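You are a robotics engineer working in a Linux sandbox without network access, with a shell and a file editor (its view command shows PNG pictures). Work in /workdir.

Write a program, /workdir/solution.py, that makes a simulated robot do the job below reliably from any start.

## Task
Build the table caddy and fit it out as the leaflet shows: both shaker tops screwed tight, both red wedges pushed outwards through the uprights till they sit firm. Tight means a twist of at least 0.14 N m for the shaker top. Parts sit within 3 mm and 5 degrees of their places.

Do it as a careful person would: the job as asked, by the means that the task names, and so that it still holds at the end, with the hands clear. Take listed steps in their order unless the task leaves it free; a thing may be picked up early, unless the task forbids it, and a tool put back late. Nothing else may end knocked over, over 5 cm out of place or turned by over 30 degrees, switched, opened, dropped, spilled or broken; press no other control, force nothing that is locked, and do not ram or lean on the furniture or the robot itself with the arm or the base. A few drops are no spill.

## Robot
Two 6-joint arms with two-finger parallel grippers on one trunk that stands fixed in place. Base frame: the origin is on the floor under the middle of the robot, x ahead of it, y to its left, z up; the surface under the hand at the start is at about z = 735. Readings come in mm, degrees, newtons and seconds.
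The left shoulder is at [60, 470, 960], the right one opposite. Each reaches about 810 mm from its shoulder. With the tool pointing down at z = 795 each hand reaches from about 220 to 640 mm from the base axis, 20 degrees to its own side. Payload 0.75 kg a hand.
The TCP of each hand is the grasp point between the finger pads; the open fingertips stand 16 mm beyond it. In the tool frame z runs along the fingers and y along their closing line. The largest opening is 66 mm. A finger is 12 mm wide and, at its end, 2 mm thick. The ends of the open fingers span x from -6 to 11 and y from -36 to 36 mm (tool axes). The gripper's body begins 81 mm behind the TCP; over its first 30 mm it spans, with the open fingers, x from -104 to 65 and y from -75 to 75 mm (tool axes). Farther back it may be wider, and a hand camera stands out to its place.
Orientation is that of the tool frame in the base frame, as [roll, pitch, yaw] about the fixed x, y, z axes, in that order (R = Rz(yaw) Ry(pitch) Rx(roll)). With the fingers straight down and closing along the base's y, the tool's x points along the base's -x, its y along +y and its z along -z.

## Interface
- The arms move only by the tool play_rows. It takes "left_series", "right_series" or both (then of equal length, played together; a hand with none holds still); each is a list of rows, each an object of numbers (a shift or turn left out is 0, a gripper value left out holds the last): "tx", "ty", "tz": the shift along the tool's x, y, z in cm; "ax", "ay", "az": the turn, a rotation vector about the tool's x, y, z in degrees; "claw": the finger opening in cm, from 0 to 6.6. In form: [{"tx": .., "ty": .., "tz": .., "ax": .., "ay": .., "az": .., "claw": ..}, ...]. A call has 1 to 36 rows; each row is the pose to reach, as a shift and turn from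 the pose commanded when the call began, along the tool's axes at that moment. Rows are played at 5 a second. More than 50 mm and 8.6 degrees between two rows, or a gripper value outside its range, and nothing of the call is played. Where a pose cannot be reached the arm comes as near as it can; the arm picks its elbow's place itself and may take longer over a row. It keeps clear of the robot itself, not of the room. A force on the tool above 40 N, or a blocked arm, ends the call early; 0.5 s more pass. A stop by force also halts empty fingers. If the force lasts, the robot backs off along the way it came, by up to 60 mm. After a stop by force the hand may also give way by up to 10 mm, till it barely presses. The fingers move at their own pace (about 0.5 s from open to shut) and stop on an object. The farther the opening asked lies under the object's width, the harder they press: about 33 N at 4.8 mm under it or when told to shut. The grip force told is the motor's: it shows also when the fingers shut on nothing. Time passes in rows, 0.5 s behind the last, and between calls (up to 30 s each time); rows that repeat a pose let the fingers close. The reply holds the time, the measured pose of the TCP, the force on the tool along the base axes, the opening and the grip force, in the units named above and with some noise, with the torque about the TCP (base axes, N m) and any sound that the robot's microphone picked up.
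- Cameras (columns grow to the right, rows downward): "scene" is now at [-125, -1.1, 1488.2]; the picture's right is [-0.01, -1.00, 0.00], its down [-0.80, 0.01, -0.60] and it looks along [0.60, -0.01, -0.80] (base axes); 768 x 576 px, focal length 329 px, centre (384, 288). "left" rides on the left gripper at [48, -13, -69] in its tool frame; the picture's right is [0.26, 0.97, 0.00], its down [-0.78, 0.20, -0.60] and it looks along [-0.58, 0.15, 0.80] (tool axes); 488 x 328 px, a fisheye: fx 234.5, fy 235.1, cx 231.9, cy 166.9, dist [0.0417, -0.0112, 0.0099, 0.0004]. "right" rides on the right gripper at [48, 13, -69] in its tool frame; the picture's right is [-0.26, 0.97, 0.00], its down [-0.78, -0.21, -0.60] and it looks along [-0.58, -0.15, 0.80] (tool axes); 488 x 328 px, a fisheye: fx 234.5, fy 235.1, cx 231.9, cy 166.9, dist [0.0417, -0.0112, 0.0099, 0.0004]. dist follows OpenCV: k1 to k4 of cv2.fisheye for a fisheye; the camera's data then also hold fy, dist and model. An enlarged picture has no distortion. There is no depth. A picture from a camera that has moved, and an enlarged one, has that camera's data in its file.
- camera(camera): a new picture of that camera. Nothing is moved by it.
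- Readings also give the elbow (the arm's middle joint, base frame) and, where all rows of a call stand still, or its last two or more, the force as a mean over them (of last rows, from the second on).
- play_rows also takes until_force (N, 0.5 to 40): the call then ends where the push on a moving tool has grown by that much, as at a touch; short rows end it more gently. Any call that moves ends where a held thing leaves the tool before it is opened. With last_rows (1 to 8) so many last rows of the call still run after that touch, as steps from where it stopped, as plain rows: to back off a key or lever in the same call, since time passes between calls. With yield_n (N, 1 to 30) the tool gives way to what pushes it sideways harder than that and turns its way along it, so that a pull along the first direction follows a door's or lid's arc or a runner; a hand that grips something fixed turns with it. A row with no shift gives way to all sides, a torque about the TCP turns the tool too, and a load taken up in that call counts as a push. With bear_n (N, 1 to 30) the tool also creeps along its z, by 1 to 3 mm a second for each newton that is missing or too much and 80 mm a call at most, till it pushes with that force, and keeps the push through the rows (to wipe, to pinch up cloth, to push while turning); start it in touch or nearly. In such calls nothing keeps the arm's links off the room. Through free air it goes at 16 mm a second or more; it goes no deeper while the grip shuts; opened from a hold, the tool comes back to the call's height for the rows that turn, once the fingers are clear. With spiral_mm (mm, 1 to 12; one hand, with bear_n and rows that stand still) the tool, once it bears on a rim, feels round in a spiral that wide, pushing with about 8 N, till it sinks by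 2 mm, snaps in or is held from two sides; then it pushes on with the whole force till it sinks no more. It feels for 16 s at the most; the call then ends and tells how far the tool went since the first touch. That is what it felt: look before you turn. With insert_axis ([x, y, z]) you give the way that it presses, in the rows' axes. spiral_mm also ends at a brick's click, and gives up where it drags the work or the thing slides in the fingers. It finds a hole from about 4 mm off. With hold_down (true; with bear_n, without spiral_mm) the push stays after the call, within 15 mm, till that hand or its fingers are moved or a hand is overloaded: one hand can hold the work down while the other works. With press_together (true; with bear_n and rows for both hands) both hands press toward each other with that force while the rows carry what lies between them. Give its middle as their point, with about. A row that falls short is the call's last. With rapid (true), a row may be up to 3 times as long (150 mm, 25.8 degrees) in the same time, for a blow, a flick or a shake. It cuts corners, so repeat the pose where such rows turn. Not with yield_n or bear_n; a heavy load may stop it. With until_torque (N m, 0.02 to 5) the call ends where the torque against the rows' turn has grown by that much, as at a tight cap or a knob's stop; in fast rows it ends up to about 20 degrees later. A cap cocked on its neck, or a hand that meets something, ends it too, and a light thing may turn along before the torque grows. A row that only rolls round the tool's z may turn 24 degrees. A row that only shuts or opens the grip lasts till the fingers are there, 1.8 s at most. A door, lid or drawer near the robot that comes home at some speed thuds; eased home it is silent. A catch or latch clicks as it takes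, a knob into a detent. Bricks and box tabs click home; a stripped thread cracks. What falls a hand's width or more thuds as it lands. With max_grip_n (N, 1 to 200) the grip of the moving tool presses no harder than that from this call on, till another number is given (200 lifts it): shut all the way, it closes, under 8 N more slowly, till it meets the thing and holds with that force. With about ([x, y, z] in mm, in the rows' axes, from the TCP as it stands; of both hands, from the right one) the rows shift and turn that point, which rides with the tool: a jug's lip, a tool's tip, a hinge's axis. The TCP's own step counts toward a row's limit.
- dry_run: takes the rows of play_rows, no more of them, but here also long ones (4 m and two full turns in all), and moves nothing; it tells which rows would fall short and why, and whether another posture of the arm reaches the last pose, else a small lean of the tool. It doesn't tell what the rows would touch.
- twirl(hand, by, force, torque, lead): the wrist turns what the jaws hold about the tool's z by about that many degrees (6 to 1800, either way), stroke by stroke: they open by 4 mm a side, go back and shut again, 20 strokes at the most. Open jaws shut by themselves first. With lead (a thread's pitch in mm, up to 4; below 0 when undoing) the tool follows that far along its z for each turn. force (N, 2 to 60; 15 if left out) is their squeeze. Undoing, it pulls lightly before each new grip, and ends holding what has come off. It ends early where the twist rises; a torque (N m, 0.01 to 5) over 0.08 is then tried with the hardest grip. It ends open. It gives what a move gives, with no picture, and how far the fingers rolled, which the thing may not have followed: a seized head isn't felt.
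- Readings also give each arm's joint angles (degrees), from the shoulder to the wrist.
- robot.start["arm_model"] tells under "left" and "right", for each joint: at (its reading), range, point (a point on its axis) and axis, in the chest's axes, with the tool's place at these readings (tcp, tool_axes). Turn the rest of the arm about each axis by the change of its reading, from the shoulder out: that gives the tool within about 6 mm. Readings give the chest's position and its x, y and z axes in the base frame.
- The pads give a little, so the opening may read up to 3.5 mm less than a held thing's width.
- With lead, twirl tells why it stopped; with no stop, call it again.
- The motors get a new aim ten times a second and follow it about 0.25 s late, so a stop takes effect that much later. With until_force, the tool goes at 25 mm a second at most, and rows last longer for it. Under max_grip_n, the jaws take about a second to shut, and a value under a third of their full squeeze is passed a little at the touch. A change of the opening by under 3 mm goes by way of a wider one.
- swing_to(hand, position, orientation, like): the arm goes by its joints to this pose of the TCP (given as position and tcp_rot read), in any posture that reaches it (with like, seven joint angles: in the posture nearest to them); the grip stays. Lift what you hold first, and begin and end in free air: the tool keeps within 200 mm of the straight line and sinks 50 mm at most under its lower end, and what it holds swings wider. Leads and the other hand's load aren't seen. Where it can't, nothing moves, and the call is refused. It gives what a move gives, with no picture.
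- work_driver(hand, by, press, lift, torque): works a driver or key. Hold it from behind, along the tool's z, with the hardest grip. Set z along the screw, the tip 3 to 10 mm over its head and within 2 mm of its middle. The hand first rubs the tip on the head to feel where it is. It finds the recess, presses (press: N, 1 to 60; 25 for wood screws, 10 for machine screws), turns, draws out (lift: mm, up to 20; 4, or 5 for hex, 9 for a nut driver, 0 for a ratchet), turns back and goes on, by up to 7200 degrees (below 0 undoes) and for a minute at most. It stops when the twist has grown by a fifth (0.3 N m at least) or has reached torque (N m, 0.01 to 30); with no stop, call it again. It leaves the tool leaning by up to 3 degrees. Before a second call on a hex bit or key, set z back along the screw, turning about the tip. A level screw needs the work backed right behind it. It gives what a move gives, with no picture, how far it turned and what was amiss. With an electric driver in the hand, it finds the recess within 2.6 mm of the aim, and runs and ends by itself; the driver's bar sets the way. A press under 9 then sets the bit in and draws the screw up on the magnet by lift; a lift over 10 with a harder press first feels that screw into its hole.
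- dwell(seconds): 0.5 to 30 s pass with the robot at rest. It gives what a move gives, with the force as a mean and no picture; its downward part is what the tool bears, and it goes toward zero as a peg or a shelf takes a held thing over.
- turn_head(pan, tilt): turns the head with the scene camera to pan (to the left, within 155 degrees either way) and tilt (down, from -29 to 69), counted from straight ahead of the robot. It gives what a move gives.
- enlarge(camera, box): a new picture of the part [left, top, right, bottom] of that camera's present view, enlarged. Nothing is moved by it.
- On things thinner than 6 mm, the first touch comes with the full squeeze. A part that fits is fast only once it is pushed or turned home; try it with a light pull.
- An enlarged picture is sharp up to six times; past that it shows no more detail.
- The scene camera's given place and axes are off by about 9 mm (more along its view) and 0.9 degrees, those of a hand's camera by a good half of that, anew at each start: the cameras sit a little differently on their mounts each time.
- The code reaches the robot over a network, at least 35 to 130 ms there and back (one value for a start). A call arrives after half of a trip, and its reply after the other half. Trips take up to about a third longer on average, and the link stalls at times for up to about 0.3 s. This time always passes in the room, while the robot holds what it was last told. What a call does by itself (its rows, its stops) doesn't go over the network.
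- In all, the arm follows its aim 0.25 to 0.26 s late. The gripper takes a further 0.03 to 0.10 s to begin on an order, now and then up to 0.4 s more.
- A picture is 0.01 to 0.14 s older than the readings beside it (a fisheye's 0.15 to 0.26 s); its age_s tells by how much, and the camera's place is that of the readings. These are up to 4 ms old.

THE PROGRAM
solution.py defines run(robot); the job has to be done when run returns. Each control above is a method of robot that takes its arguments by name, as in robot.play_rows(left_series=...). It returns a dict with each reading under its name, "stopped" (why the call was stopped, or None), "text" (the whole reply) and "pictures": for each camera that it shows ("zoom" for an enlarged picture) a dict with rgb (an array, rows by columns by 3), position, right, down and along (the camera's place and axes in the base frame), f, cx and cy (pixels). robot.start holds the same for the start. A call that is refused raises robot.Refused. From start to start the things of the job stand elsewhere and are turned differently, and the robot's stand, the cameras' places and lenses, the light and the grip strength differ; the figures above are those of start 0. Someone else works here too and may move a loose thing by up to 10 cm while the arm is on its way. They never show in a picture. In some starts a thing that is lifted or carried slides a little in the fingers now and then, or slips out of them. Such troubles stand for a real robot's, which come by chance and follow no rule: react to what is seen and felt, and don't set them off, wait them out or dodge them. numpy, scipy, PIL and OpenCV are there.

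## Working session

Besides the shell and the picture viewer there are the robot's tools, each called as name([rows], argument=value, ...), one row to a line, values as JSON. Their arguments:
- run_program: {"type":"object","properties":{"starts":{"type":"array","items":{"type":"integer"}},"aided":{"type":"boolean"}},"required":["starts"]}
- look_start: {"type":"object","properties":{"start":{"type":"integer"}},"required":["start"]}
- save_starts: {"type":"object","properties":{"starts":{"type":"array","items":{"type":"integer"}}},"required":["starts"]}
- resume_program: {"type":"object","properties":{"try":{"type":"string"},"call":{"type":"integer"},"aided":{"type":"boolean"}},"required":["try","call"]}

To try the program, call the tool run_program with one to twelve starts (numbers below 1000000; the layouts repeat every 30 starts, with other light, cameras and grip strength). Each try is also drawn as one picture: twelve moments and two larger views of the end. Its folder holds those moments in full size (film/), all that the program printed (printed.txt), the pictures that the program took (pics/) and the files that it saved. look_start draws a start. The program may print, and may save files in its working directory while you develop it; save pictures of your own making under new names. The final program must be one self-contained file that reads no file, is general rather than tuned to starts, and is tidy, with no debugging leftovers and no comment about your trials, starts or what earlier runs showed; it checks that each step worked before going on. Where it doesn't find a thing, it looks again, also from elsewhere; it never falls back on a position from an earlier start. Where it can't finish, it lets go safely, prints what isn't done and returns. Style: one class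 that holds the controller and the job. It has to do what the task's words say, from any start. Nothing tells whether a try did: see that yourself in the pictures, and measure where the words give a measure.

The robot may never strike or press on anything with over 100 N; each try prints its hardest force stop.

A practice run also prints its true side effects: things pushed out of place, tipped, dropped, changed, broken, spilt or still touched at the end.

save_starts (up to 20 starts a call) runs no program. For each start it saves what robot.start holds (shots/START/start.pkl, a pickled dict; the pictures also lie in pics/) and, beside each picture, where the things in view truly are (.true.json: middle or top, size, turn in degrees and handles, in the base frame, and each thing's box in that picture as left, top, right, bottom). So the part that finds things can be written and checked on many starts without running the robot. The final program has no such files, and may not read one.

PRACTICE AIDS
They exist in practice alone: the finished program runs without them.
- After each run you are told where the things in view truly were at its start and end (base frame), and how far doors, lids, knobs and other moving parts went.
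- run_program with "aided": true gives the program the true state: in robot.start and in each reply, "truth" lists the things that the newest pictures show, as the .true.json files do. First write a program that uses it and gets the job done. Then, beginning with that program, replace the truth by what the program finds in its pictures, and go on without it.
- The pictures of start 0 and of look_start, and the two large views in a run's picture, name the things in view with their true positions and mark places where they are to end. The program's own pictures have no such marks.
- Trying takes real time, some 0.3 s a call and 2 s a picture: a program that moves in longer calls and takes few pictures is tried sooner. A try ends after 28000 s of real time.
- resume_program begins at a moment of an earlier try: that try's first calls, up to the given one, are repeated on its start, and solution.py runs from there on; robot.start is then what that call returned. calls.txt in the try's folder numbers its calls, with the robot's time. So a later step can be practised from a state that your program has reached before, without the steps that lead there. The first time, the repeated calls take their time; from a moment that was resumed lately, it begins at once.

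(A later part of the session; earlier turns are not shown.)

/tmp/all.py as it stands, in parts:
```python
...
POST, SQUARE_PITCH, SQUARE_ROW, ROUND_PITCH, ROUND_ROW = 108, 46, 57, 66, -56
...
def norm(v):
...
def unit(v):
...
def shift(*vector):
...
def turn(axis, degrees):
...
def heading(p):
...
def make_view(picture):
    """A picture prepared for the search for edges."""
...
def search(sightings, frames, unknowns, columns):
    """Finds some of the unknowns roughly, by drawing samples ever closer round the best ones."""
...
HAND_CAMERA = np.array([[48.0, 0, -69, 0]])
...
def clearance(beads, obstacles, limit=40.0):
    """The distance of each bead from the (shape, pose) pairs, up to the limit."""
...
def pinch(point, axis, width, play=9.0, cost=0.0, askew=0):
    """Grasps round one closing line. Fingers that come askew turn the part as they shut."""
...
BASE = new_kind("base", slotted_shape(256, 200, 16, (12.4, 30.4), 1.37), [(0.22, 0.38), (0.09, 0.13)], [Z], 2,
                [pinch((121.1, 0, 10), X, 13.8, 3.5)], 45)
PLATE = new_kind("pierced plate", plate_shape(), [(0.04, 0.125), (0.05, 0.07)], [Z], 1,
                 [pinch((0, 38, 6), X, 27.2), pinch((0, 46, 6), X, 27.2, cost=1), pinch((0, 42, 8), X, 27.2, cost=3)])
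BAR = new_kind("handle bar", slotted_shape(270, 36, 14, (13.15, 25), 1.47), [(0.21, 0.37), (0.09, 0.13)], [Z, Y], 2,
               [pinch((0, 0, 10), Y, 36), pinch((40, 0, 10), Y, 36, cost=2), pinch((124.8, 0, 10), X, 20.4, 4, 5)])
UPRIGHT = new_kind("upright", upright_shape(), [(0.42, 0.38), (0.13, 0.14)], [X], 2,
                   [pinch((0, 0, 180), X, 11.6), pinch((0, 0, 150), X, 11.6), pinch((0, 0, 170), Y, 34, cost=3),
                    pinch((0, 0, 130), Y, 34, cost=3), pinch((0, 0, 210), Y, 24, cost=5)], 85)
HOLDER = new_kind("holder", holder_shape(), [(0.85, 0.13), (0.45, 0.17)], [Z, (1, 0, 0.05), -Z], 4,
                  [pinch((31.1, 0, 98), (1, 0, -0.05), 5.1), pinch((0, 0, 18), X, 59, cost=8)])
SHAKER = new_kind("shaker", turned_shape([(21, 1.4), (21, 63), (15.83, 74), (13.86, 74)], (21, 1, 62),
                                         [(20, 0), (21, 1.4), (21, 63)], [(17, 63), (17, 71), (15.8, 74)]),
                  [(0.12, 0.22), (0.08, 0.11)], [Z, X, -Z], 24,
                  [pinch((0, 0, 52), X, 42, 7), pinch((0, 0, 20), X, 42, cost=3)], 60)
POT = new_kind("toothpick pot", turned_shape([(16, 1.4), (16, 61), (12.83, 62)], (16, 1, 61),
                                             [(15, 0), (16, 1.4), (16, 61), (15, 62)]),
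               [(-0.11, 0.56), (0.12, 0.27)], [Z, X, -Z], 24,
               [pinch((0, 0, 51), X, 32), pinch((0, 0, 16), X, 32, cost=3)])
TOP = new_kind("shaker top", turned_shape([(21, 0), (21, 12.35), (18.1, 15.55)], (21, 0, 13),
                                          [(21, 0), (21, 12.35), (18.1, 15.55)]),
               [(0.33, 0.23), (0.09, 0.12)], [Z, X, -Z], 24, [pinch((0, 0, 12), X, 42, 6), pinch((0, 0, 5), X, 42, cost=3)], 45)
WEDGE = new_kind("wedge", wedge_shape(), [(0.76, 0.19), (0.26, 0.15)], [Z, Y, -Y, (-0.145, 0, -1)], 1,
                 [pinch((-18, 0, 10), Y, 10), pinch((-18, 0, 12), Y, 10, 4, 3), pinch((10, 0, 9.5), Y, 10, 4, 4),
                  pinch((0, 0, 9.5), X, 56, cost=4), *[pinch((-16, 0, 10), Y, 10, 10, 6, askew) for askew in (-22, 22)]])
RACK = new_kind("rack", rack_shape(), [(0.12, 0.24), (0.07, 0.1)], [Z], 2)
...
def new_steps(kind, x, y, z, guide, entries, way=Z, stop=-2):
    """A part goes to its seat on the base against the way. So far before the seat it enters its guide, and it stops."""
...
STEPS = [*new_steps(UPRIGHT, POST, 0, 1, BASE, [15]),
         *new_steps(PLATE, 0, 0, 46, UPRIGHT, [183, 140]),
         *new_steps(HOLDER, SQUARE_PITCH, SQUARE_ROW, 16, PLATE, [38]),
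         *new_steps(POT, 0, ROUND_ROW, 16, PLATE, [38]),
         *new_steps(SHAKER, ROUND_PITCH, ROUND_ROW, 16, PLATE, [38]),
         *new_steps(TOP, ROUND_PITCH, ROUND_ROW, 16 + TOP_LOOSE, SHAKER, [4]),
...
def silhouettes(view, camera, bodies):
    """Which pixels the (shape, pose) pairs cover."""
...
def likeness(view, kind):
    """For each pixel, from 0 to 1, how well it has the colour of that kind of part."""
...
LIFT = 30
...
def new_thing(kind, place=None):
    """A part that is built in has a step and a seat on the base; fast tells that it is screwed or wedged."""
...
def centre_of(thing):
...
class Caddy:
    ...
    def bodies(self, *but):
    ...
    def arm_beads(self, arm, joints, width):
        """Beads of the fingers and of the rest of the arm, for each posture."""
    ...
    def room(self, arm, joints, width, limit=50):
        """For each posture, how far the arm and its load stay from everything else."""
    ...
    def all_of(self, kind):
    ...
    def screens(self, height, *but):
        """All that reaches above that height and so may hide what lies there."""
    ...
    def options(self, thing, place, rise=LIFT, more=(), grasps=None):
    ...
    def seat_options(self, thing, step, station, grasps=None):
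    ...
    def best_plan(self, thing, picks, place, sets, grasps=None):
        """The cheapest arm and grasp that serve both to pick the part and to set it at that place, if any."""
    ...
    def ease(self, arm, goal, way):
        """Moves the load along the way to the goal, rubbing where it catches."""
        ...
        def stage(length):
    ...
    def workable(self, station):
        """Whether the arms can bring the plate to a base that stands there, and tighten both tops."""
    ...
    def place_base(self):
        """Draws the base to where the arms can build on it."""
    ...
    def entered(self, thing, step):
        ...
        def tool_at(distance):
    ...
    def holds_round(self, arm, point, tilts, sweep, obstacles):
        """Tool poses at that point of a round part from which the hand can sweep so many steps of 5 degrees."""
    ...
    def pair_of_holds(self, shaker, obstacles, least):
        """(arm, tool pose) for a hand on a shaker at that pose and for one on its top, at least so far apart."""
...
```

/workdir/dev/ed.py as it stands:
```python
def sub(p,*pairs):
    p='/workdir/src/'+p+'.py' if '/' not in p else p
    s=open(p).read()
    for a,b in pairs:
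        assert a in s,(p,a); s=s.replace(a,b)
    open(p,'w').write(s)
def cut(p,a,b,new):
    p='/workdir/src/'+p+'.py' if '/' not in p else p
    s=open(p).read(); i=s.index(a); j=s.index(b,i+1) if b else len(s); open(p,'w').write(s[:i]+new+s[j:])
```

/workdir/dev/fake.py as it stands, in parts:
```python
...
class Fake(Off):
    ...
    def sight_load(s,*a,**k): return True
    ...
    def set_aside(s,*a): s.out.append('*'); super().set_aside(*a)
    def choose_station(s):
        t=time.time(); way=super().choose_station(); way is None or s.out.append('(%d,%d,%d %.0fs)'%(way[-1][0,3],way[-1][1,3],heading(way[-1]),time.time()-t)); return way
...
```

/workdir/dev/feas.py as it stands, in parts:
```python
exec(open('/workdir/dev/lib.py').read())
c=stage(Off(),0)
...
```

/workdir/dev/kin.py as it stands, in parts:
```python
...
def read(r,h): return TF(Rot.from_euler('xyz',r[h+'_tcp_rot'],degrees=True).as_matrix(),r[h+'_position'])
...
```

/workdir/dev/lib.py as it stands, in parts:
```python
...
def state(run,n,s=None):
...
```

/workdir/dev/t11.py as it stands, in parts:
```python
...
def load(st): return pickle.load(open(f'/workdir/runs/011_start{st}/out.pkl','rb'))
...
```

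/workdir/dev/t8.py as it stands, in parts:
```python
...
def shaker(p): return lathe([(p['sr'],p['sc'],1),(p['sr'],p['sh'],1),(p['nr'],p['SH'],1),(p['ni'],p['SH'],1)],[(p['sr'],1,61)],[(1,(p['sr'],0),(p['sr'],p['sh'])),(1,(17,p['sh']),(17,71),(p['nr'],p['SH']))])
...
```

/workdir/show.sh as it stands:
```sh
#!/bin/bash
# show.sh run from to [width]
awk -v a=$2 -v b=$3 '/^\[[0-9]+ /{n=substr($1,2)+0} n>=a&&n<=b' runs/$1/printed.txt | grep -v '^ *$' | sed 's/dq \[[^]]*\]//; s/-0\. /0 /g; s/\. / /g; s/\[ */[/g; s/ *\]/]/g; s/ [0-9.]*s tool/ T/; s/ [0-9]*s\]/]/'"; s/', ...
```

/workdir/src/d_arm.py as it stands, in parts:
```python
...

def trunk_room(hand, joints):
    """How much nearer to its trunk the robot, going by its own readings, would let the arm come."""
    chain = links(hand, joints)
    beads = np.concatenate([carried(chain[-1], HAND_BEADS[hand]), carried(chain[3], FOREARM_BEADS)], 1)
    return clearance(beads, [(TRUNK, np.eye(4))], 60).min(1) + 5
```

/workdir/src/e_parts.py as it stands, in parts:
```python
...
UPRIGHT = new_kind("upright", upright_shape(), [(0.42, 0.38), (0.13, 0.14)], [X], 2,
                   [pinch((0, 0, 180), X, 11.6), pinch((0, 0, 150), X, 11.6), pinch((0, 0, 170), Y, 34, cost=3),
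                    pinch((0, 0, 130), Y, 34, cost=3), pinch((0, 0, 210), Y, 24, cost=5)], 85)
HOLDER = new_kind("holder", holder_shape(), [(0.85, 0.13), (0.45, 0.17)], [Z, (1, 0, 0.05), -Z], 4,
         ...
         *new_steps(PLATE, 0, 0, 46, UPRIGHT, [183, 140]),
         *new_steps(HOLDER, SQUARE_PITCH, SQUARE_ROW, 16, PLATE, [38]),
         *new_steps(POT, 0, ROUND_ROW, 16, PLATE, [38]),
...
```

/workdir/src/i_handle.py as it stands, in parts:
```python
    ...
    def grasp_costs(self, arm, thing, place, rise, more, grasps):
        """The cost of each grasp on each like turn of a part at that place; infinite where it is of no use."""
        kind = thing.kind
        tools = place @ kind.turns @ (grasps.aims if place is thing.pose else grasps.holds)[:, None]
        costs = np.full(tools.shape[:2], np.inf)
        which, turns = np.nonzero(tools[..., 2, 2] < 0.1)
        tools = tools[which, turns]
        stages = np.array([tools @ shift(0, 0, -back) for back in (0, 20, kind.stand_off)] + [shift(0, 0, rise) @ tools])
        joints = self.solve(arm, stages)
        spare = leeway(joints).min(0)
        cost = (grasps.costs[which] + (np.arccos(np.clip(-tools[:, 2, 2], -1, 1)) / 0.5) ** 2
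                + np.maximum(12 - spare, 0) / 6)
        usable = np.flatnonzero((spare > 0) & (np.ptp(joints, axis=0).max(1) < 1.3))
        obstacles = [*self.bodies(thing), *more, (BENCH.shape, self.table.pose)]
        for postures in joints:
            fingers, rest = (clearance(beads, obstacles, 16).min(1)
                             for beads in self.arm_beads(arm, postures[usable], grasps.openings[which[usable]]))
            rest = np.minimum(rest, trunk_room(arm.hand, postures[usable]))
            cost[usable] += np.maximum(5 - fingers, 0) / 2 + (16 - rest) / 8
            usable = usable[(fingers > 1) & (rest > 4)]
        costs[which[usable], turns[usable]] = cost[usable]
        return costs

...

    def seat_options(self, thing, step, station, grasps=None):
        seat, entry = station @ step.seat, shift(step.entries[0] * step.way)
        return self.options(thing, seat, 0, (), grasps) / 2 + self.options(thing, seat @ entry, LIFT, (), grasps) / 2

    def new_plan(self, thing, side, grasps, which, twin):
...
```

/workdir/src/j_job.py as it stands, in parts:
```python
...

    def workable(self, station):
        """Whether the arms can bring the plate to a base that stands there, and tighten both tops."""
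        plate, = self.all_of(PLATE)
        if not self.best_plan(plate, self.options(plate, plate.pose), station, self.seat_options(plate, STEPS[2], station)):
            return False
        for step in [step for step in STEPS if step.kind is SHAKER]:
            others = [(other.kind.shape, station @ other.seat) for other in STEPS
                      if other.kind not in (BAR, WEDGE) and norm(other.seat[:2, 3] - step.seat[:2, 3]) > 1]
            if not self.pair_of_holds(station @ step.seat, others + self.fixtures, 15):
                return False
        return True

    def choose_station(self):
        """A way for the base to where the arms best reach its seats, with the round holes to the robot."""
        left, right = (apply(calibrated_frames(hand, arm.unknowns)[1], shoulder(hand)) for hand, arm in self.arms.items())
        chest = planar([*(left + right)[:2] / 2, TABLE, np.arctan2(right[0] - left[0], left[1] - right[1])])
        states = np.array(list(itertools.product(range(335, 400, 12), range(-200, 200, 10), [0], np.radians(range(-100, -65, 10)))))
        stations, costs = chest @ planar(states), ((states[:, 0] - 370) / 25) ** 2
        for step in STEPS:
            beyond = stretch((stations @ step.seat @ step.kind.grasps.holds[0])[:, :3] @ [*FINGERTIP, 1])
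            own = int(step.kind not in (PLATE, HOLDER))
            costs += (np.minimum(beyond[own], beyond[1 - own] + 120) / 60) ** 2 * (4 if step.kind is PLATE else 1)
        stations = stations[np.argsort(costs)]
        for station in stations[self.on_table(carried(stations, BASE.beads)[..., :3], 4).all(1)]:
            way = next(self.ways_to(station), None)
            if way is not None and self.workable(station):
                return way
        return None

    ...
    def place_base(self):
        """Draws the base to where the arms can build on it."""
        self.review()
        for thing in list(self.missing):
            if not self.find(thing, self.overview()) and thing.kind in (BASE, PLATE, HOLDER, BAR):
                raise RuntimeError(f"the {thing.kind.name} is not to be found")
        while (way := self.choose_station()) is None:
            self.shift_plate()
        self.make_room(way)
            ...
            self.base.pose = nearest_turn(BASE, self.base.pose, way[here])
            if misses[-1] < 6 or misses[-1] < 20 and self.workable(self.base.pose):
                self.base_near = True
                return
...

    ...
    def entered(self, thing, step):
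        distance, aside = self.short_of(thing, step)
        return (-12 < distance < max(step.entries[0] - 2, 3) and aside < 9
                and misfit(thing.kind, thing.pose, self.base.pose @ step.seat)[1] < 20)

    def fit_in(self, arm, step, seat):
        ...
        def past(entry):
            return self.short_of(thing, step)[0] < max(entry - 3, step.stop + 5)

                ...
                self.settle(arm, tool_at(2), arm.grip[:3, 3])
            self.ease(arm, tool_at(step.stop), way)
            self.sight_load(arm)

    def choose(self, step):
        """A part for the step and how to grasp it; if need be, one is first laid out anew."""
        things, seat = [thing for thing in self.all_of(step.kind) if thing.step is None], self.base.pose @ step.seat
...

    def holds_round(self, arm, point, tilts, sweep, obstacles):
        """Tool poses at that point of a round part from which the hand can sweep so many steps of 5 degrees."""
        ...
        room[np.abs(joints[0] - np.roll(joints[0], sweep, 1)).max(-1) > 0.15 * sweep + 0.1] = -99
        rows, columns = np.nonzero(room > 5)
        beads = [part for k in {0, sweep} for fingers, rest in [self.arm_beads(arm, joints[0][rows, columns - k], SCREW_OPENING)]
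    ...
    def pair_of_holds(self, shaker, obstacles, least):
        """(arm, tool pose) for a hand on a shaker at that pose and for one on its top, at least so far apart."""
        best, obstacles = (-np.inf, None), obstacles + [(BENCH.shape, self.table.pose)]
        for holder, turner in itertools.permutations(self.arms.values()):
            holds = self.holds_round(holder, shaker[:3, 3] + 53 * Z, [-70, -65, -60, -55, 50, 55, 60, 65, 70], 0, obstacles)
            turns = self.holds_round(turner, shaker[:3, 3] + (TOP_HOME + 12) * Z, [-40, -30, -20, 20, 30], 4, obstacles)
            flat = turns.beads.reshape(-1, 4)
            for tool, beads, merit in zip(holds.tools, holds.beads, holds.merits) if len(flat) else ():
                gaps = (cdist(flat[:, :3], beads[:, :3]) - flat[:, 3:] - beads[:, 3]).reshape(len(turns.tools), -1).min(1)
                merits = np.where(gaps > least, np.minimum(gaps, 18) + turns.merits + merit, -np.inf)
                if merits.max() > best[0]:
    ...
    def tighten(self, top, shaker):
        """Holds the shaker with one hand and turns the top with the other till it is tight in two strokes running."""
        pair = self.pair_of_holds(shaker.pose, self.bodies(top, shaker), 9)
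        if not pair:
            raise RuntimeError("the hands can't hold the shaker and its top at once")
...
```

```bash
cd /workdir && export OMP_NUM_THREADS=1 && rm -rf dev/src_v3 && cp -r src dev/src_v3 && cat > /tmp/e.py <<'E'
exec(open('dev/ed.py').read())
sub('e_parts',
("""[pinch((0, 0, 180), X, 11.6), pinch((0, 0, 150), X, 11.6), pinch((0, 0, 170), Y, 34, cost=3),
                    pinch((0, 0, 130), Y, 34, cost=3), pinch((0, 0, 210), Y, 24, cost=5)], 85)""",
"""[pinch((0, 0, 180), X, 11.6), pinch((0, 0, 150), X, 11.6, cost=1), pinch((0, 0, 170), Y, 34, cost=1),
                    pinch((0, 0, 130), Y, 34, cost=1), pinch((0, 0, 210), Y, 24, cost=5)], 85)"""),
("*new_steps(HOLDER, SQUARE_PITCH, SQUARE_ROW, 16, PLATE, [38]),","*new_steps(HOLDER, SQUARE_PITCH, SQUARE_ROW, 16, PLATE, [38])[::-1],"))
sub('i_handle',
("""        for postures in joints:
            fingers, rest = (clearance(beads, obstacles, 16).min(1)
                             for beads in self.arm_beads(arm, postures[usable], grasps.openings[which[usable]]))
            rest = np.minimum(rest, trunk_room(arm.hand, postures[usable]))
            cost[usable] += np.maximum(5 - fingers, 0) / 2 + (16 - rest) / 8
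""","""        beyond_view = np.clip(np.linalg.inv(grasps.holds[which])[:, 0, 3] - HAND_CAMERA[0, 0], 0, 60)
        for postures in joints:
            beads = self.arm_beads(arm, postures[usable], grasps.openings[which[usable]])
            fingers, rest = (clearance(group, obstacles, 16).min(1) for group in beads)
            rest = np.minimum(rest, trunk_room(arm.hand, postures[usable]))
            blind = hides(beads[1], place[:3, 3], self.scene[:3, 3]) * (0.1 + beyond_view[usable] / 15)
            cost[usable] += np.maximum(5 - fingers, 0) / 2 + (16 - rest) / 8 + blind
"""),
("""    def seat_options(self, thing, step, station, grasps=None):
        seat, entry = station @ step.seat, shift(step.entries[0] * step.way)
        return self.options(thing, seat, 0, (), grasps) / 2 + self.options(thing, seat @ entry, LIFT, (), grasps) / 2
""","""    def seat_options(self, thing, step, station, more=()):
        seat, entry = station @ step.seat, shift(step.entries[0] * step.way)
        return self.options(thing, seat, 0, more) / 2 + self.options(thing, seat @ entry, LIFT, more) / 2
"""))
sub('d_arm',("def trunk_room(",'''def hides(beads, point, eye):
    """For each set of beads, whether it comes between the eye and the place round that point."""
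    return (norm(np.cross(beads[..., :3] - point, unit(eye - point))) - beads[..., 3]).min(1) < 10


def trunk_room('''))
cut('j_job','    def workable(','    def choose_station(','''    def workable(self, station, margin):
        """Whether at that station the arms can seat the big parts, and tighten the tops even if it were so much nearer."""
        built = [(step.kind.shape, station @ step.seat) for step in STEPS if step.kind not in (BAR, WEDGE)]
        for count, step in enumerate(STEPS):
            if step.kind in (UPRIGHT, PLATE, HOLDER):
                for thing in self.all_of(step.kind)[:1]:
                    picks = self.options(thing, shift(0, 0, 60 * (step.kind is HOLDER)) @ thing.pose)
                    if not self.best_plan(thing, picks, station, self.seat_options(thing, step, station, built[:count])):
                        return False
            elif step.kind is SHAKER:
                nearer = shift(-margin * X)
                others = [(shape, nearer @ place) for shape, place in built if norm((place - built[count][1])[:2, 3]) > 1]
                if not self.pair_of_holds(nearer @ station @ step.seat, others + self.fixtures, 5):
                    return False
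        return True

''')
sub('j_job',
("self.workable(station):","self.workable(station, 8):"),
("if misses[-1] < 6 or misses[-1] < 20 and self.workable(self.base.pose):","if misses[-1] < 20 and self.workable(self.base.pose, 0):"),
("range(335, 400, 12)","range(335, 410, 9)"),
("""    def holds_round(self, arm, point, tilts, sweep, obstacles):""","""    def holds_round(self, arm, point, tilts, sweep, obstacles, least=5):"""),
("np.nonzero(room > 5)","np.nonzero(room > least)"),
("for one on its top, at least so far apart.","for one on its top, with at least so much room."),
("60, 65, 70], 0, obstacles)","60, 65, 70], 0,\n                                     obstacles, least)"),
("[-40, -30, -20, 20, 30], 4, obstacles)","[-40, -30, -20, 20, 30], 4,\n                                     obstacles, least)"),
("np.where(gaps > least,","np.where(gaps > 6 + 1.6 * least,"),
("""        pair = self.pair_of_holds(shaker.pose, self.bodies(top, shaker), 9)
""","""        pair = next(filter(None, (self.pair_of_holds(shaker.pose, self.bodies(top, shaker), least) for least in (5, 3, 1))), None)
"""),
("max(step.entries[0] - 2, 3) and aside < 9","max(step.entries[0] - 12, step.entries[0] / 2 + 1) and aside < 9"),
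("max(entry - 3, step.stop + 5)","max(entry - 4, step.stop + 5)"),
("""            self.ease(arm, tool_at(step.stop), way)
            self.sight_load(arm)
""","""            self.ease(arm, tool_at(step.stop), way)
            self.sight_load(arm)
        if not self.entered(thing, step):
            raise RuntimeError(f"the {step.name} does not go in")
"""),
)
E
python3 /tmp/e.py && (python3 dev/fake.py "range(0,30,2)" > /tmp/f1.txt 2>&1 & python3 dev/fake.py "range(1,30,2)" > /tmp/f2.txt 2>&1; wait); cat /tmp/f1.txt /tmp/f2.txt | cut -c1-190
```

```text
0 Lpl1 (413,-10,-90 1s) *Rba0 Rba1 Rup3 Rup2 Lpl4 Lho3 Lho0 Rpo0 Rsh1 Rsh1 Rto1 Rto0 Rba2 Rwe3 Rwe0 2951 67s
2 (395,-20,-89 8s) Lba0 Rup3 Rup1 Lpl4 Lho3 Lho0 Rpo0 Rsh1 Rsh0 Rto1 Rto0 *Rba1 Rba1 Rwe2 Rwe0 2913 21s
4 (395,-30,-90 2s) *Lho0 *Rba0 Lba2 Lba0 Lba0 Lba0 Lba0 Lba0 
   FAIL RuntimeError('the base could not be drawn near') ['place_base'] 475 8s
6 (395,-19,-90 9s) *Rba0 Lba1 Rup3 Rup1 Lpl3 Lho3 Lho0 Rpo0 Rsh1 Rsh2 Rto1 Rto0 Rba1 Rwe2 Rwe0 2989 23s
8 (395,-20,-90 10s) *Rto0 *Rba0 Rba1 Rup3 Rup1 Lpl3 Lho3 Lho0 Rpo0 Rsh1 Rsh0 Rto1 Rto4 Rba1 Rwe2 Rwe0 2874 26s
10 (395,-20,-90 9s) *Rwe0 *Rba0 Rba0 Rup3 Rup1 Lpl4 Lho3 Lho0 Rpo0 Rsh2 Rsh4 Rto1 Rto0 Rba1 Rwe2 Rwe1 2801 21s
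12 (395,-20,-89 8s) *Lba0 Rba0 Rup3 Rup1 Lpl4 Lho3 Lho0 Rpo0 Rsh1 Rsh3 Rto1 Rto3 Lba2 Rwe2 Rwe0 2858 20s
14 (395,-20,-90 8s) *Rsh0 *Rwe0 *Lba0 *Rwe0 Lba0 Rup3 Rup1 Lpl4 Lho3 Lho0 Rpo0 Rsh1 Rsh1 Rto1 Rto0 Lba2 Rwe2 Rwe0 3164 23s
16 (395,-20,-90 8s) *Rba0 Lba1 Rup3 Rup1 Lpl4 Lho3 Lho0 Rpo0 Rsh1 Rsh2 Rto1 Rto2 Rba1 Rwe2 Rwe0 2923 21s
18 (404,20,-80 7s) *Rsh0 *Lba0 Lba0 Rup4 Rup2 Lpl3 Lho2 Lho1 Rpo0 Rsh1 Rsh2 Rto1 Rto0 Lba1 *Rwe0 Rwe4 Rwe4 2998 21s
20 (413,-30,-90 1s) *Lho0 *Rba0 Rba0 Rba0 Rba0 Rba0 Rba0 Rba0 
   FAIL RuntimeError('the base could not be drawn near') ['place_base'] 432 4s
22 (395,-20,-90 8s) *Rba0 *Rto4 Rba0 Rup3 Rup1 Lpl4 Lho3 Lho0 Rpo0 Rsh1 Rsh0 Rto1 Rto0 Rba1 Rwe2 Rwe4 2974 22s
24 Lpl0 (395,-40,-100 4s) *Lho0 *Rba0 Rba0 Rba0 Rba0 Rba0 Rba0 Rba0 
   FAIL RuntimeError('the base could not be drawn near') ['place_base'] 498 55s
26 (395,-20,-90 9s) *Rto0 *Lba0 Rba0 Rup3 Rup1 Lpl3 Lho3 Lho0 Rpo0 Rsh1 Rsh0 Rto1 Rto0 Lba2 Rwe2 Rwe0 3043 23s
28 (395,-20,-90 10s) *Rba0 Lba0 Rup3 Rup1 Lpl3 Lho3 Lho0 Rpo0 Rsh1 Rsh1 Rto1 Rto0 Rba1 Rwe2 Rwe1 2850 23s
1 (395,40,-80 6s) *Rto2 *Lba0 *Rwe2 Lba0 Rup5 Rup3 Lpl2 Lho1 ! Lho1 Rpo0 Rsh2 Rsh0 Rto2 Rto0 Lba1 Rwe4 Rwe1 3143 30s
3 Lpl0 (395,-40,-99 3s) *Lho0 *Rba0 Rba0 Rba0 Rba0 Rba0 Rba0 Rba0 
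   FAIL RuntimeError('the base could not be drawn near') ['place_base'] 500 60s
5 Lpl1 (413,-10,-90 1s) *Rba0 Lba3 Rba0 Rup3 Rup2 Lpl3 Lho3 Lho0 Rpo3 Rsh1 Rsh2 Rto1 Rto0 Rba2 Rwe3 Rwe0 3021 64s
7 (404,20,-80 8s) *Lba0 Lba0 Rup4 Rup2 Lpl3 Lho2 Lho1 Rpo0 Rsh1 Rsh0 Rto1 Rto1 Lba1 Rwe4 *Rwe3 Rwe1 3028 21s
9 (395,-20,-90 3s) *Rba0 Lba2 Rup3 Rup1 Lpl4 Lho3 Lho0 Rpo0 Rsh1 Rsh0 Rto1 Rto0 Rba1 Rwe2 Rwe2 2798 15s
11 (413,20,-90 1s) *Lho0 *Lba0 Lba2 Rup4 Rup2 Lpl2 Lho2 ! Lho0 Rpo0 Rsh2 Rsh0 Rto2 Rto0 Lba2 Rwe4 Rwe1 2978 16s
13 (395,-20,-90 3s) *Lba0 Rba1 Rup3 Rup1 Lpl4 Lho3 Lho0 Rpo1 Rsh1 Rsh0 Rto1 Rto0 Lba2 Rwe2 Rwe0 2836 16s
15 (395,-20,-90 8s) *Lba0 Rba1 Rup3 Rup1 Lpl4 Lho3 Lho0 Rpo0 Rsh1 Rsh4 Rto1 Rto0 Lba2 Rwe2 Rwe0 2837 21s
17 Lpl1 (413,-10,-90 1s) *Rba0 Rba0 Rup3 Rup2 Lpl4 Lho3 Lho0 Rpo0 Rsh1 Rsh0 Rto1 Rto0 Rba2 Rwe3 Rwe1 2826 58s
19 (404,20,-80 7s) *Lba0 Lba0 Rup4 Rup2 Lpl3 Lho2 Lho1 Rpo0 Rsh1 Rsh0 Rto1 Rto0 Lba1 Rwe4 Rwe1 2884 21s
21 Lpl1 (413,-10,-90 1s) *Lho0 *Rba0 Rba1 Rup3 Rup2 Lpl3 Lho3 Lho0 Rpo0 Rsh1 Rsh0 Rto1 Rto2 Rba2 Rwe3 Rwe0 3072 60s
23 (395,-20,-90 3s) *Lba0 Rba0 Rup3 Rup1 Lpl4 Lho3 Lho0 Rpo4 Rsh1 Rsh2 Rto1 Rto0 Lba2 Rwe2 Rwe4 2940 16s
25 (395,-20,-90 9s) *Rto0 *Lba0 Lba0 Rup3 Rup1 Lpl4 Lho3 Lho0 Rpo0 Rsh1 Rsh3 Rto1 Rto0 Lba2 Rwe2 Rwe0 2958 25s
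27 (404,20,-80 8s) *Lba0 *Rwe2 Lba0 Rup4 Rup2 Lpl3 Lho2 Lho1 Rpo0 Rsh1 Rsh0 Rto1 Rto0 Lba1 Rwe4 Rwe1 2955 24s
29 (395,-19,-90 9s) *Lba0 Rba3 Rba0 Rup3 Rup1 Lpl4 Lho3 Lho0 Rpo0 Rsh1 Rsh0 Rto1 Rto2 Lba2 Rwe2 Rwe0 2891 25s
```

```bash
cd /workdir && export OMP_NUM_THREADS=1 && grep -n '!!\|>> \(pick\|place_base\|set_down\|find\|survey\)\|detect pierced' runs/031_start3/printed.txt | cut -c1-150 | head -24; cat > /tmp/a.py <<'E'
src=open('/workdir/dev/fake.py').read().split('import builtins')[0]; exec(src)
for n in (4,20,24):
    c=stage(Fake(),n); c.rows=0; c.out=[]
    try: c.place_base()
    except RuntimeError as e: print(e)
    station=c.base.pose; print(n,station[:3,3],heading(station))
    built = [(step.kind.shape, station @ step.seat) for step in STEPS]
    for count,step in enumerate(STEPS[:5]):
        for t in c.all_of(step.kind):
            p=c.options(t,t.pose); q=c.seat_options(t,step,station,built[:count])
            print('  ',step.name,centre_of(t).round(),np.isfinite(p).any(2).sum(1),np.isfinite(q).any(2).sum(1),np.isfinite(p.min(2)+q.min(2)).sum(1),q.min((1,2)))
E
python3 /tmp/a.py
```

```text
1:[0 0s] >> survey
8:[12 6s] detect pierced plate False
15:[15 6s] detect pierced plate False
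17:[18 6s] detect pierced plate False
29:[23 6s] detect pierced plate False
57:[72 147s] >> place_base
73:[79 147s] detect pierced plate False
74:[82 147s] >> find pierced plate
77:[83 147s] detect pierced plate False
80:[84 147s] detect pierced plate False
81:[86 162s] detect pierced plate False
82:[86 162s] detect pierced plate False
83:[90 179s] detect pierced plate False
84:[90 179s] detect pierced plate False
85:[92 184s] detect pierced plate False
86:[92 184s] detect pierced plate False
87:[95 196s] detect pierced plate False
88:[95 196s] detect pierced plate False
89:[97 201s] detect pierced plate False
90:[97 201s] detect pierced plate False
91:[99 207s] detect pierced plate False
92:[99 207s] detect pierced plate False
93:[101 215s] detect pierced plate False
94:[101 215s] detect pierced plate False
the base could not be drawn near
4 [395. -30. 735.] 89.99999999999997
   left upright [ 570. -340.  852.] [  0 166] [ 62 154] [  0 152] [3.38 0.12]
   left upright [ 570. -260.  852.] [ 0 90] [ 62 154] [ 0 80] [3.38 0.12]
   right upright [ 570. -340.  852.] [  0 166] [142  62] [ 0 60] [0.12 2.1 ]
   right upright [ 570. -260.  852.] [ 0 90] [142  62] [ 0 42] [0.12 2.1 ]
   pierced plate [515. 250. 755.] [29  0] [13 27] [0 0] [1.69 0.52]
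   right holder [325. 450. 791.] [18  0] [16 16] [16  0] [0.13 0.01]
   right holder [343. 282. 791.] [18  0] [16 16] [16  0] [0.13 0.01]
   left holder [325. 450. 791.] [18  0] [11 12] [11  0] [0.33 0.21]
   left holder [343. 282. 791.] [18  0] [11 12] [11  0] [0.33 0.21]
the base could not be drawn near
20 [413. -30. 735.] -89.99999999999996
   left upright [ 620. -340.  852.] [  0 134] [136 102] [ 0 92] [0.12 2.1 ]
   left upright [ 620. -260.  852.] [ 0 74] [136 102] [ 0 34] [0.12 2.1 ]
   right upright [ 620. -340.  852.] [  0 134] [  8 162] [  0 124] [4.05 0.12]
   right upright [ 620. -260.  852.] [ 0 74] [  8 162] [ 0 62] [4.05 0.12]
   pierced plate [565. 250. 755.] [27  0] [ 2 16] [1 0] [4.43 1.09]
   right holder [347. 239. 791.] [18  0] [2 7] [2 0] [1.61 0.53]
   right holder [422. 432. 791.] [18  0] [2 7] [2 0] [1.61 0.53]
   left holder [347. 239. 791.] [18  0] [0 4] [0 0] [ inf 1.17]
   left holder [422. 432. 791.] [18  0] [0 4] [0 0] [ inf 1.17]
the base could not be drawn near
24 [395. -40. 735.] -99.99999999999996
   left upright [ 570. -390.  852.] [  0 162] [160  90] [ 0 90] [0.12 2.1 ]
   left upright [ 570. -310.  852.] [ 0 98] [160  90] [ 0 22] [0.12 2.1 ]
   right upright [ 570. -390.  852.] [  0 162] [ 14 160] [  0 156] [4.06 0.12]
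   right upright [ 570. -310.  852.] [ 0 98] [ 14 160] [ 0 88] [4.06 0.12]
   pierced plate [515. 228. 755.] [32  0] [ 4 16] [3 0] [3.36 0.64]
   right holder [294. 227. 791.] [16  0] [ 3 11] [3 0] [2.23 0.13]
   right holder [348. 366. 791.] [18  0] [ 3 11] [3 0] [2.23 0.13]
   left holder [294. 227. 791.] [16  0] [ 0 10] [0 0] [ inf 0.95]
   left holder [348. 366. 791.] [18  0] [ 0 10] [0 0] [ inf 0.95]
```

```bash
cd /workdir && export OMP_NUM_THREADS=1 && ./show.sh 031_start3 0 23 150 | head -32; ls runs/031_start3/pics | head -30 | tr '\n' ' '; grep -n 'detect pierced plate (' runs/031_start3/printed.txt | head -2
```

```text
[0] >> survey
[10] measure [s] m0.93 n301 s0.7 0.2s | holder m0.93 n301 [-0.3 -0.4 0.6 0.1 -0.2 -0.6]
[10] measure [s] m0.93 n301 s0.4 0.1s | holder m0.93 n301 [-0.1 -0.2 0.6 0.1 -0.2 0.4]
[10] detect holder (array([331.2, 126.4, 791.6]), np.float64(-86.3), 0)
[11] measure [s] m0.97 n303 s0.4 0.2s | holder m0.97 n303 [-0.1 -0.3 0.8 0.2 -0.2 -0.2]
[11] detect holder (array([333.8, 271 , 791.8]), np.float64(-177.2), 0)
[12] measure [s] m0.89 n867 s0.4 0.2s | pierced plate m0.89 n867 [-0.6 0 0.7 0.2 -0.3 0.1]
[12] detect pierced plate False
[13] measure [s] m0.98 n352 s0.3 0.2s | base m0.98 n352 [-0.3 -0.2 0.4 0.2 -0.2 0.1]
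[13] measure [s] m0.98 n352 s0.3 0.1s | base m0.98 n352 [-0.1 -0.1 0.4 0.2 -0.2 0.1]
[13] detect base (array([534.4, -108.7, 743.4]), np.float64(-167.5), 0)
[14] measure [s] m0.82 n146 s0.6 0.1s | rack m0.82 n146 [1.8 -1.4 -1.8 0.1 -0.4 -0.2]
[14] detect rack (array([579.1, -350.5, 742.2]), np.float64(-90.2), 0)
[15] measure [s] m0.89 n867 s0.4 0.3s | pierced plate m0.89 n867 [-0.6 0 0.7 0.2 -0.3 0.1]
[15] detect pierced plate False
[18] measure [s] m0.89 n867 s0.7 0.2s | pierced plate m0.89 n867 [0.3 -0.2 -0.2 0 0 -0.5]
[18] detect pierced plate False
[19] measure [s] m1.00 n172 s0.2 0.2s | shaker m1.00 n172 [0.1 -0.2 0 0 0 0]
[19] detect shaker (array([410.6, -481.8, 772]), np.float64(-161.5), 0)
[20] measure [s] m0.96 n171 s0.3 0.2s | shaker m0.96 n171 [0.8 -0.3 0 0 0 0]
[20] measure [s] m0.95 n171 s0.5 0.1s | shaker m0.95 n171 [1.3 -0.4 0 0 0 0]
[20] detect shaker (array([655.3, -300.7, 772]), np.float64(-97.7), 0)
[21] measure [s] m0.99 n145 s0.2 0.1s | toothpick pot m0.99 n145 [0.1 -0.1 0 0 0 0]
[21] measure [s] m0.99 n145 s0.2 0.0s | toothpick pot m0.99 n145 [-0.1 0.1 0 0 0 0]
[21] detect toothpick pot (array([492.5, -282.2, 766]), np.float64(162.0), 0)
[22] measure [s] m0.97 n289 s0.6 0.1s | handle bar m0.97 n289 [0.3 0 0.1 0 0 -0.3]
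[22] detect handle bar (array([345.2, -95.6, 742.1]), np.float64(90.8), 0)
[23] measure [s] m0.89 n867 s0.4 0.1s | pierced plate m0.89 n867 [0.9 0.4 -0.1 0 0 0.1]
[23] detect pierced plate False
000_left.json 000_left.png 000_right.json 000_right.png 000_scene.json 000_scene.png 001_left.json 001_left.png 002_right.json 002_right.png 007_scene.json 007_scene.png 008_zoom.json 008_zoom.png 009_zoom.json 009_zoom.png 010_zoom.json 010_zoom.png 011_zoom.json 011_zoom.png 012_zoom.json 012_zoom.png 013_zoom.json 013_zoom.png 014_zoom.json 014_zoom.png 015_zoom.json 015_zoom.png 017_zoom.json 017_zoom.png 143:[142 307s] detect pierced plate (array([524.5, 200.2, 755.4]), np.float64(-90.1), 0)
```

View /workdir/runs/031_start3/pics/012_zoom.png

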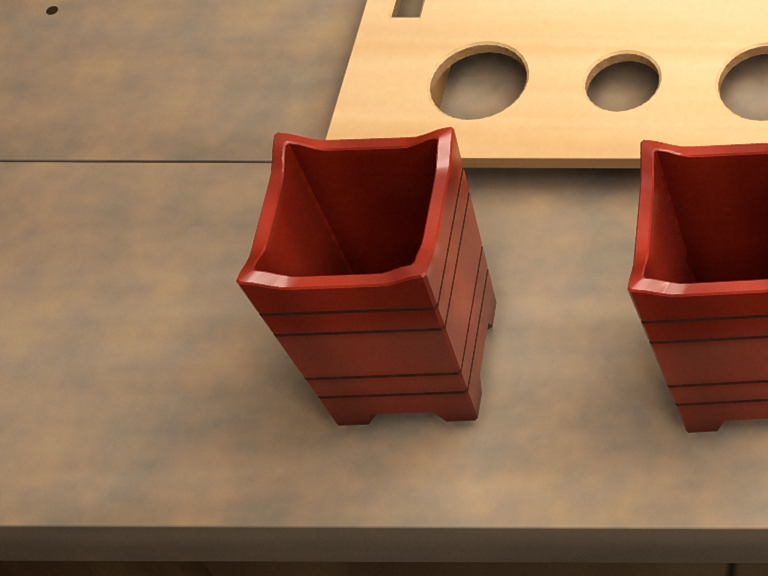

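```bash
cd /workdir && export OMP_NUM_THREADS=1 && cat > dev/tints.py <<'E'
exec(open('/workdir/dev/lib.py').read())
import re,warnings; warnings.simplefilter('ignore')
from PIL import Image
K=[PLATE,BASE,BAR,HOLDER,SHAKER,POT,TOP,WEDGE,UPRIGHT,RACK]
print(' '*12,*['%-17s'%('%s %s'%(k.name.split()[-1][:3],' '.join('%.2f'%v for v in k.colour[0]))) for k in K])
for run in sorted(sum([glob.glob('runs/'+a+'*') for a in sys.argv[1:]],[])):
    txt=open(run+'/printed.txt').read(); n=int(re.search(r'\[(\d+) \d+s\] >> calibrate',txt)[1]); s=state(run[5:],n)
    if not s.all_of(PLATE): s.things.append(new_thing(PLATE,shift(524.5,200.2,751)@turn(Z,-90)))
    views=[]
    for k in (8,9,10):
        p=json.load(open(run+'/pics/%03d_zoom.json'%k)); p['rgb']=np.array(Image.open(run+'/pics/%03d_zoom.png'%k).convert('RGB')); v=make_view(p); v.tint-=s.grey['scene']; views.append(v)
    out=[]
    for k in K:
        T=[];L=[]
        for t in s.all_of(k):
            for v in views:
                m=silhouettes(v,s.scene,[(k.shape,t.pose)])&~silhouettes(v,s.scene,s.screens(centre_of(t)[2],t)); T.append(v.tint[m]); L.append(likeness(v,k)[m])
        out.append('%5.2f %4.2f (%.2f)'%(*np.median(np.vstack(T),0),np.hstack(L).mean()) if T else '-'*17)
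    print('%-12s'%run[5:].replace('start',''),*out,s.grey['scene'])
E
python3 dev/tints.py 029 031 | sed 's/0\././g'
```

```text
             pla .04 .12     bas .22 .38     bar .21 .37     hol .85 .13     sha .12 .22     pot -.11 .56    top .33 .23     wed .76 .19     upr .42 .38     rac .12 .24    
029_1         .04 .12 (.68)  .23 .38 (.92)  .22 .37 (.78)  .83 .20 (.56)  .13 .23 (.74) -.09 .57 (.81)  .31 .20 (.79)  .75 .18 (.71)  .42 .38 (.73)  .09 .22 (.74) [.11 .15]
029_15        .04 .11 (.74)  .23 .39 (.91)  .22 .37 (.79)  .76 .11 (.69)  .12 .21 (.72) -.12 .58 (.78)  .32 .20 (.74)  .74 .15 (.74)  .43 .38 (.73)  .11 .23 (.80) [.12 .16]
029_18        .04 .11 (.73)  .23 .38 (.91)  .22 .37 (.77)  .68 .13 (.63)  .11 .19 (.62) -.11 .55 (.79)  .32 .20 (.73)  .74 .16 (.67)  .43 .38 (.77)  .10 .22 (.79) [.13 .18]
029_2         .04 .11 (.69)  .23 .37 (.92)  .22 .35 (.85)  .67 .11 (.52)  .12 .23 (.70) -.11 .57 (.77)  .32 .22 (.74)  .73 .16 (.74)  .44 .41 (.65)  .09 .21 (.69) [.03 .1 ]
029_3        -.03 .08 (.21)  .16 .35 (.63)  .14 .33 (.49)  .78 .14 (.54)  .12 .22 (.68) -.10 .56 (.78)  .31 .23 (.77)  .71 .16 (.68)  .44 .43 (.70)  .08 .21 (.64) [.17 .22]Traceback (most recent call last):
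  File "/workdir/dev/tints.py", line 7, in <module>
    txt=open(run+'/printed.txt').read(); n=int(re.search(r'\[(\d+) \d+s\] >> calibrate',txt)[1]); s=state(run[5:],n)
                                               ~~~~~~~~~~~~~~~~~~~~~~~~~~~~~~~~~~~~~~~~~~~~~^^^
TypeError: 'NoneType' object is not subscriptable
```

```bash
cd /workdir && export OMP_NUM_THREADS=1 && python3 dev/tints.py 031 | sed 's/0\././g'
```

```text
             pla .04 .12     bas .22 .38     bar .21 .37     hol .85 .13     sha .12 .22     pot -.11 .56    top .33 .23     wed .76 .19     upr .42 .38     rac .12 .24    
031_11        .01 .09 (.44)  .21 .37 (.87)  .19 .35 (.70)  .73 .13 (.61)  .12 .20 (.65) -.11 .56 (.82)  .31 .21 (.76)  .71 .15 (.74)  .42 .38 (.80)  .09 .22 (.75) [.11 .15]
031_14        .03 .10 (.58)  .22 .38 (.91)  .19 .33 (.66)  .77 .13 (.62)  .10 .18 (.60) -.11 .56 (.75)  .31 .22 (.73)  .71 .16 (.72)  .41 .38 (.79)  .10 .23 (.69) [-.02  .13]
031_2         .04 .11 (.69)  .23 .37 (.92)  .22 .35 (.86)  .67 .11 (.51)  .12 .23 (.70) -.11 .57 (.76)  .32 .22 (.75)  .73 .16 (.74)  .44 .41 (.66)  .09 .21 (.70) [.03 .1 ]
031_20       -.01 .10 (.31)  .23 .37 (.92)  .21 .35 (.74)  .70 .12 (.64)  .11 .20 (.69) -.11 .52 (.86)  .30 .19 (.72)  .73 .15 (.73)  .40 .34 (.78)  .10 .22 (.81) [.05 .12]
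031_22        .00 .09 (.44)  .21 .38 (.91)  .19 .34 (.71)  .72 .12 (.65)  .10 .21 (.67) -.12 .55 (.77)  .31 .22 (.76)  .73 .19 (.67)  .40 .36 (.79)  .10 .23 (.78) [.12 .18]
031_24        .04 .11 (.73)  .23 .38 (.92)  .22 .36 (.78)  .74 .10 (.61)  .13 .22 (.61) -.10 .58 (.81)  .31 .21 (.72)  .75 .16 (.66)  .47 .43 (.60)  .09 .22 (.71) [.09 .14]
031_3        -.03 .08 (.21)  .16 .35 (.63)  .14 .33 (.49)  .78 .14 (.54)  .12 .22 (.68) -.10 .56 (.78)  .31 .23 (.77)  .71 .16 (.68)  .44 .43 (.70)  .08 .21 (.65) [.17 .22]
031_4         .02 .10 (.56)  .23 .39 (.91)  .19 .34 (.74)  .78 .11 (.58)  .11 .22 (.52) -.12 .57 (.72)  .30 .20 (.67)  .72 .16 (.66)  .44 .40 (.66)  .12 .23 (.70) [.14 .21]
031_5        -.02 .07 (.24)  .22 .38 (.90)  .20 .36 (.73)  .74 .14 (.61)  .13 .23 (.60) -.07 .60 (.79)  .31 .22 (.71)  .74 .20 (.66)  .42 .40 (.73)  .10 .24 (.70) [.13 .23]
031_7         .01 .10 (.47)  .22 .39 (.92)  .18 .34 (.69)  .73 .13 (.63)  .11 .22 (.65) -.11 .57 (.76)  .31 .21 (.69)  .72 .17 (.68)  .41 .37 (.79)  .10 .23 (.76) [.18 .19]
031_8         .02 .10 (.58)  .22 .38 (.92)  .20 .36 (.78)  .71 .11 (.54)  .11 .20 (.76) -.14 .54 (.79)  .32 .21 (.76)  .75 .18 (.75)  .43 .38 (.80)  .09 .23 (.77) [.13 .13]
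031_9         .03 .11 (.73)  .23 .38 (.92)  .22 .35 (.80)  .70 .11 (.59)  .11 .20 (.69) -.14 .53 (.76)  .31 .21 (.75)  .71 .13 (.75)  .42 .37 (.73)  .10 .22 (.81) [.04 .13]
```

```bash
cd /workdir && export OMP_NUM_THREADS=1 && cat > /tmp/a.py <<'E'
exec(open('/workdir/dev/lib.py').read())
import re,warnings; warnings.simplefilter('ignore')
from PIL import Image
for run in sorted(glob.glob('runs/031*')):
    txt=open(run+'/printed.txt').read(); n=int(re.search(r'\[(\d+) \d+s\] >> calibrate',txt)[1]); s=state(run[5:],n)
    if not s.all_of(PLATE): s.things.append(new_thing(PLATE,shift(524.5,200.2,751)@turn(Z,-90)))
    views=[]
    for k in (8,9,10):
        p=json.load(open(run+'/pics/%03d_zoom.json'%k)); p['rgb']=np.array(Image.open(run+'/pics/%03d_zoom.png'%k).convert('RGB')); v=make_view(p); v.tint-=s.grey['scene']; views.append(v)
    out=[]
    for t in s.all_of(PLATE)+s.all_of(BASE)+s.all_of(BAR)+[s.table]:
        k=t.kind
        T=np.vstack([v.rgb[silhouettes(v,s.scene,[(k.shape,t.pose)])&~silhouettes(v,s.scene,s.screens(centre_of(t)[2],t))] for v in views])
        out.append('%s %s'%(np.median(T,0).astype(int),np.percentile(T[:,0],[25,75,98]).astype(int)))
    print('%-7s'%run[5:].replace('start',''),*out,sep=' | ')
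E
python3 /tmp/a.py
```

```text
031_11  | [236 209 159] [162 241 250] | [225 162  94] [220 230 238] | [227 165  99] [144 233 240] | [176 158 136] [152 191 237]
031_14  | [226 222 170] [153 233 246] | [217 177 103] [211 222 232] | [226 189 115] [159 231 239] | [175 178 156] [145 192 234]
031_2   | [223 205 162] [149 236 252] | [217 166 102] [208 223 235] | [210 161 101] [200 220 232] | [164 159 144] [145 174 210]
031_20  | [254 244 191] [175 255 255] | [237 177 106] [227 243 255] | [248 188 116] [145 254 255] | [186 177 156] [167 202 255]
031_22  | [249 218 161] [171 253 255] | [234 166  92] [229 238 247] | [240 173 100] [155 246 255] | [189 167 140] [164 205 250]
031_24  | [185 160 121] [126 194 204] | [174 126  72] [169 179 189] | [182 133  78] [151 187 195] | [134 123 105] [113 149 181]
031_3   | [254 221 158] [192 255 255] | [255 181  99] [254 255 255] | [254 182 103] [217 255 255] | [205 174 140] [170 223 255]
031_4   | [238 200 143] [162 244 252] | [215 147  79] [207 222 232] | [232 164  92] [166 239 245] | [172 150 120] [152 196 240]
031_5   | [252 223 160] [174 255 255] | [234 163  86] [227 239 248] | [239 169  91] [186 245 253] | [186 163 129] [165 202 254]
031_7   | [233 192 139] [158 238 247] | [219 145  78] [214 223 232] | [229 156  89] [179 234 242] | [177 148 121] [153 196 232]
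031_8   | [222 188 145] [149 229 237] | [212 148  86] [207 216 224] | [214 151  90] [144 220 229] | [164 145 126] [139 177 219]
031_9   | [233 212 163] [152 243 254] | [216 163  96] [210 222 233] | [222 169 103] [186 230 239] | [169 163 143] [145 182 231]
```

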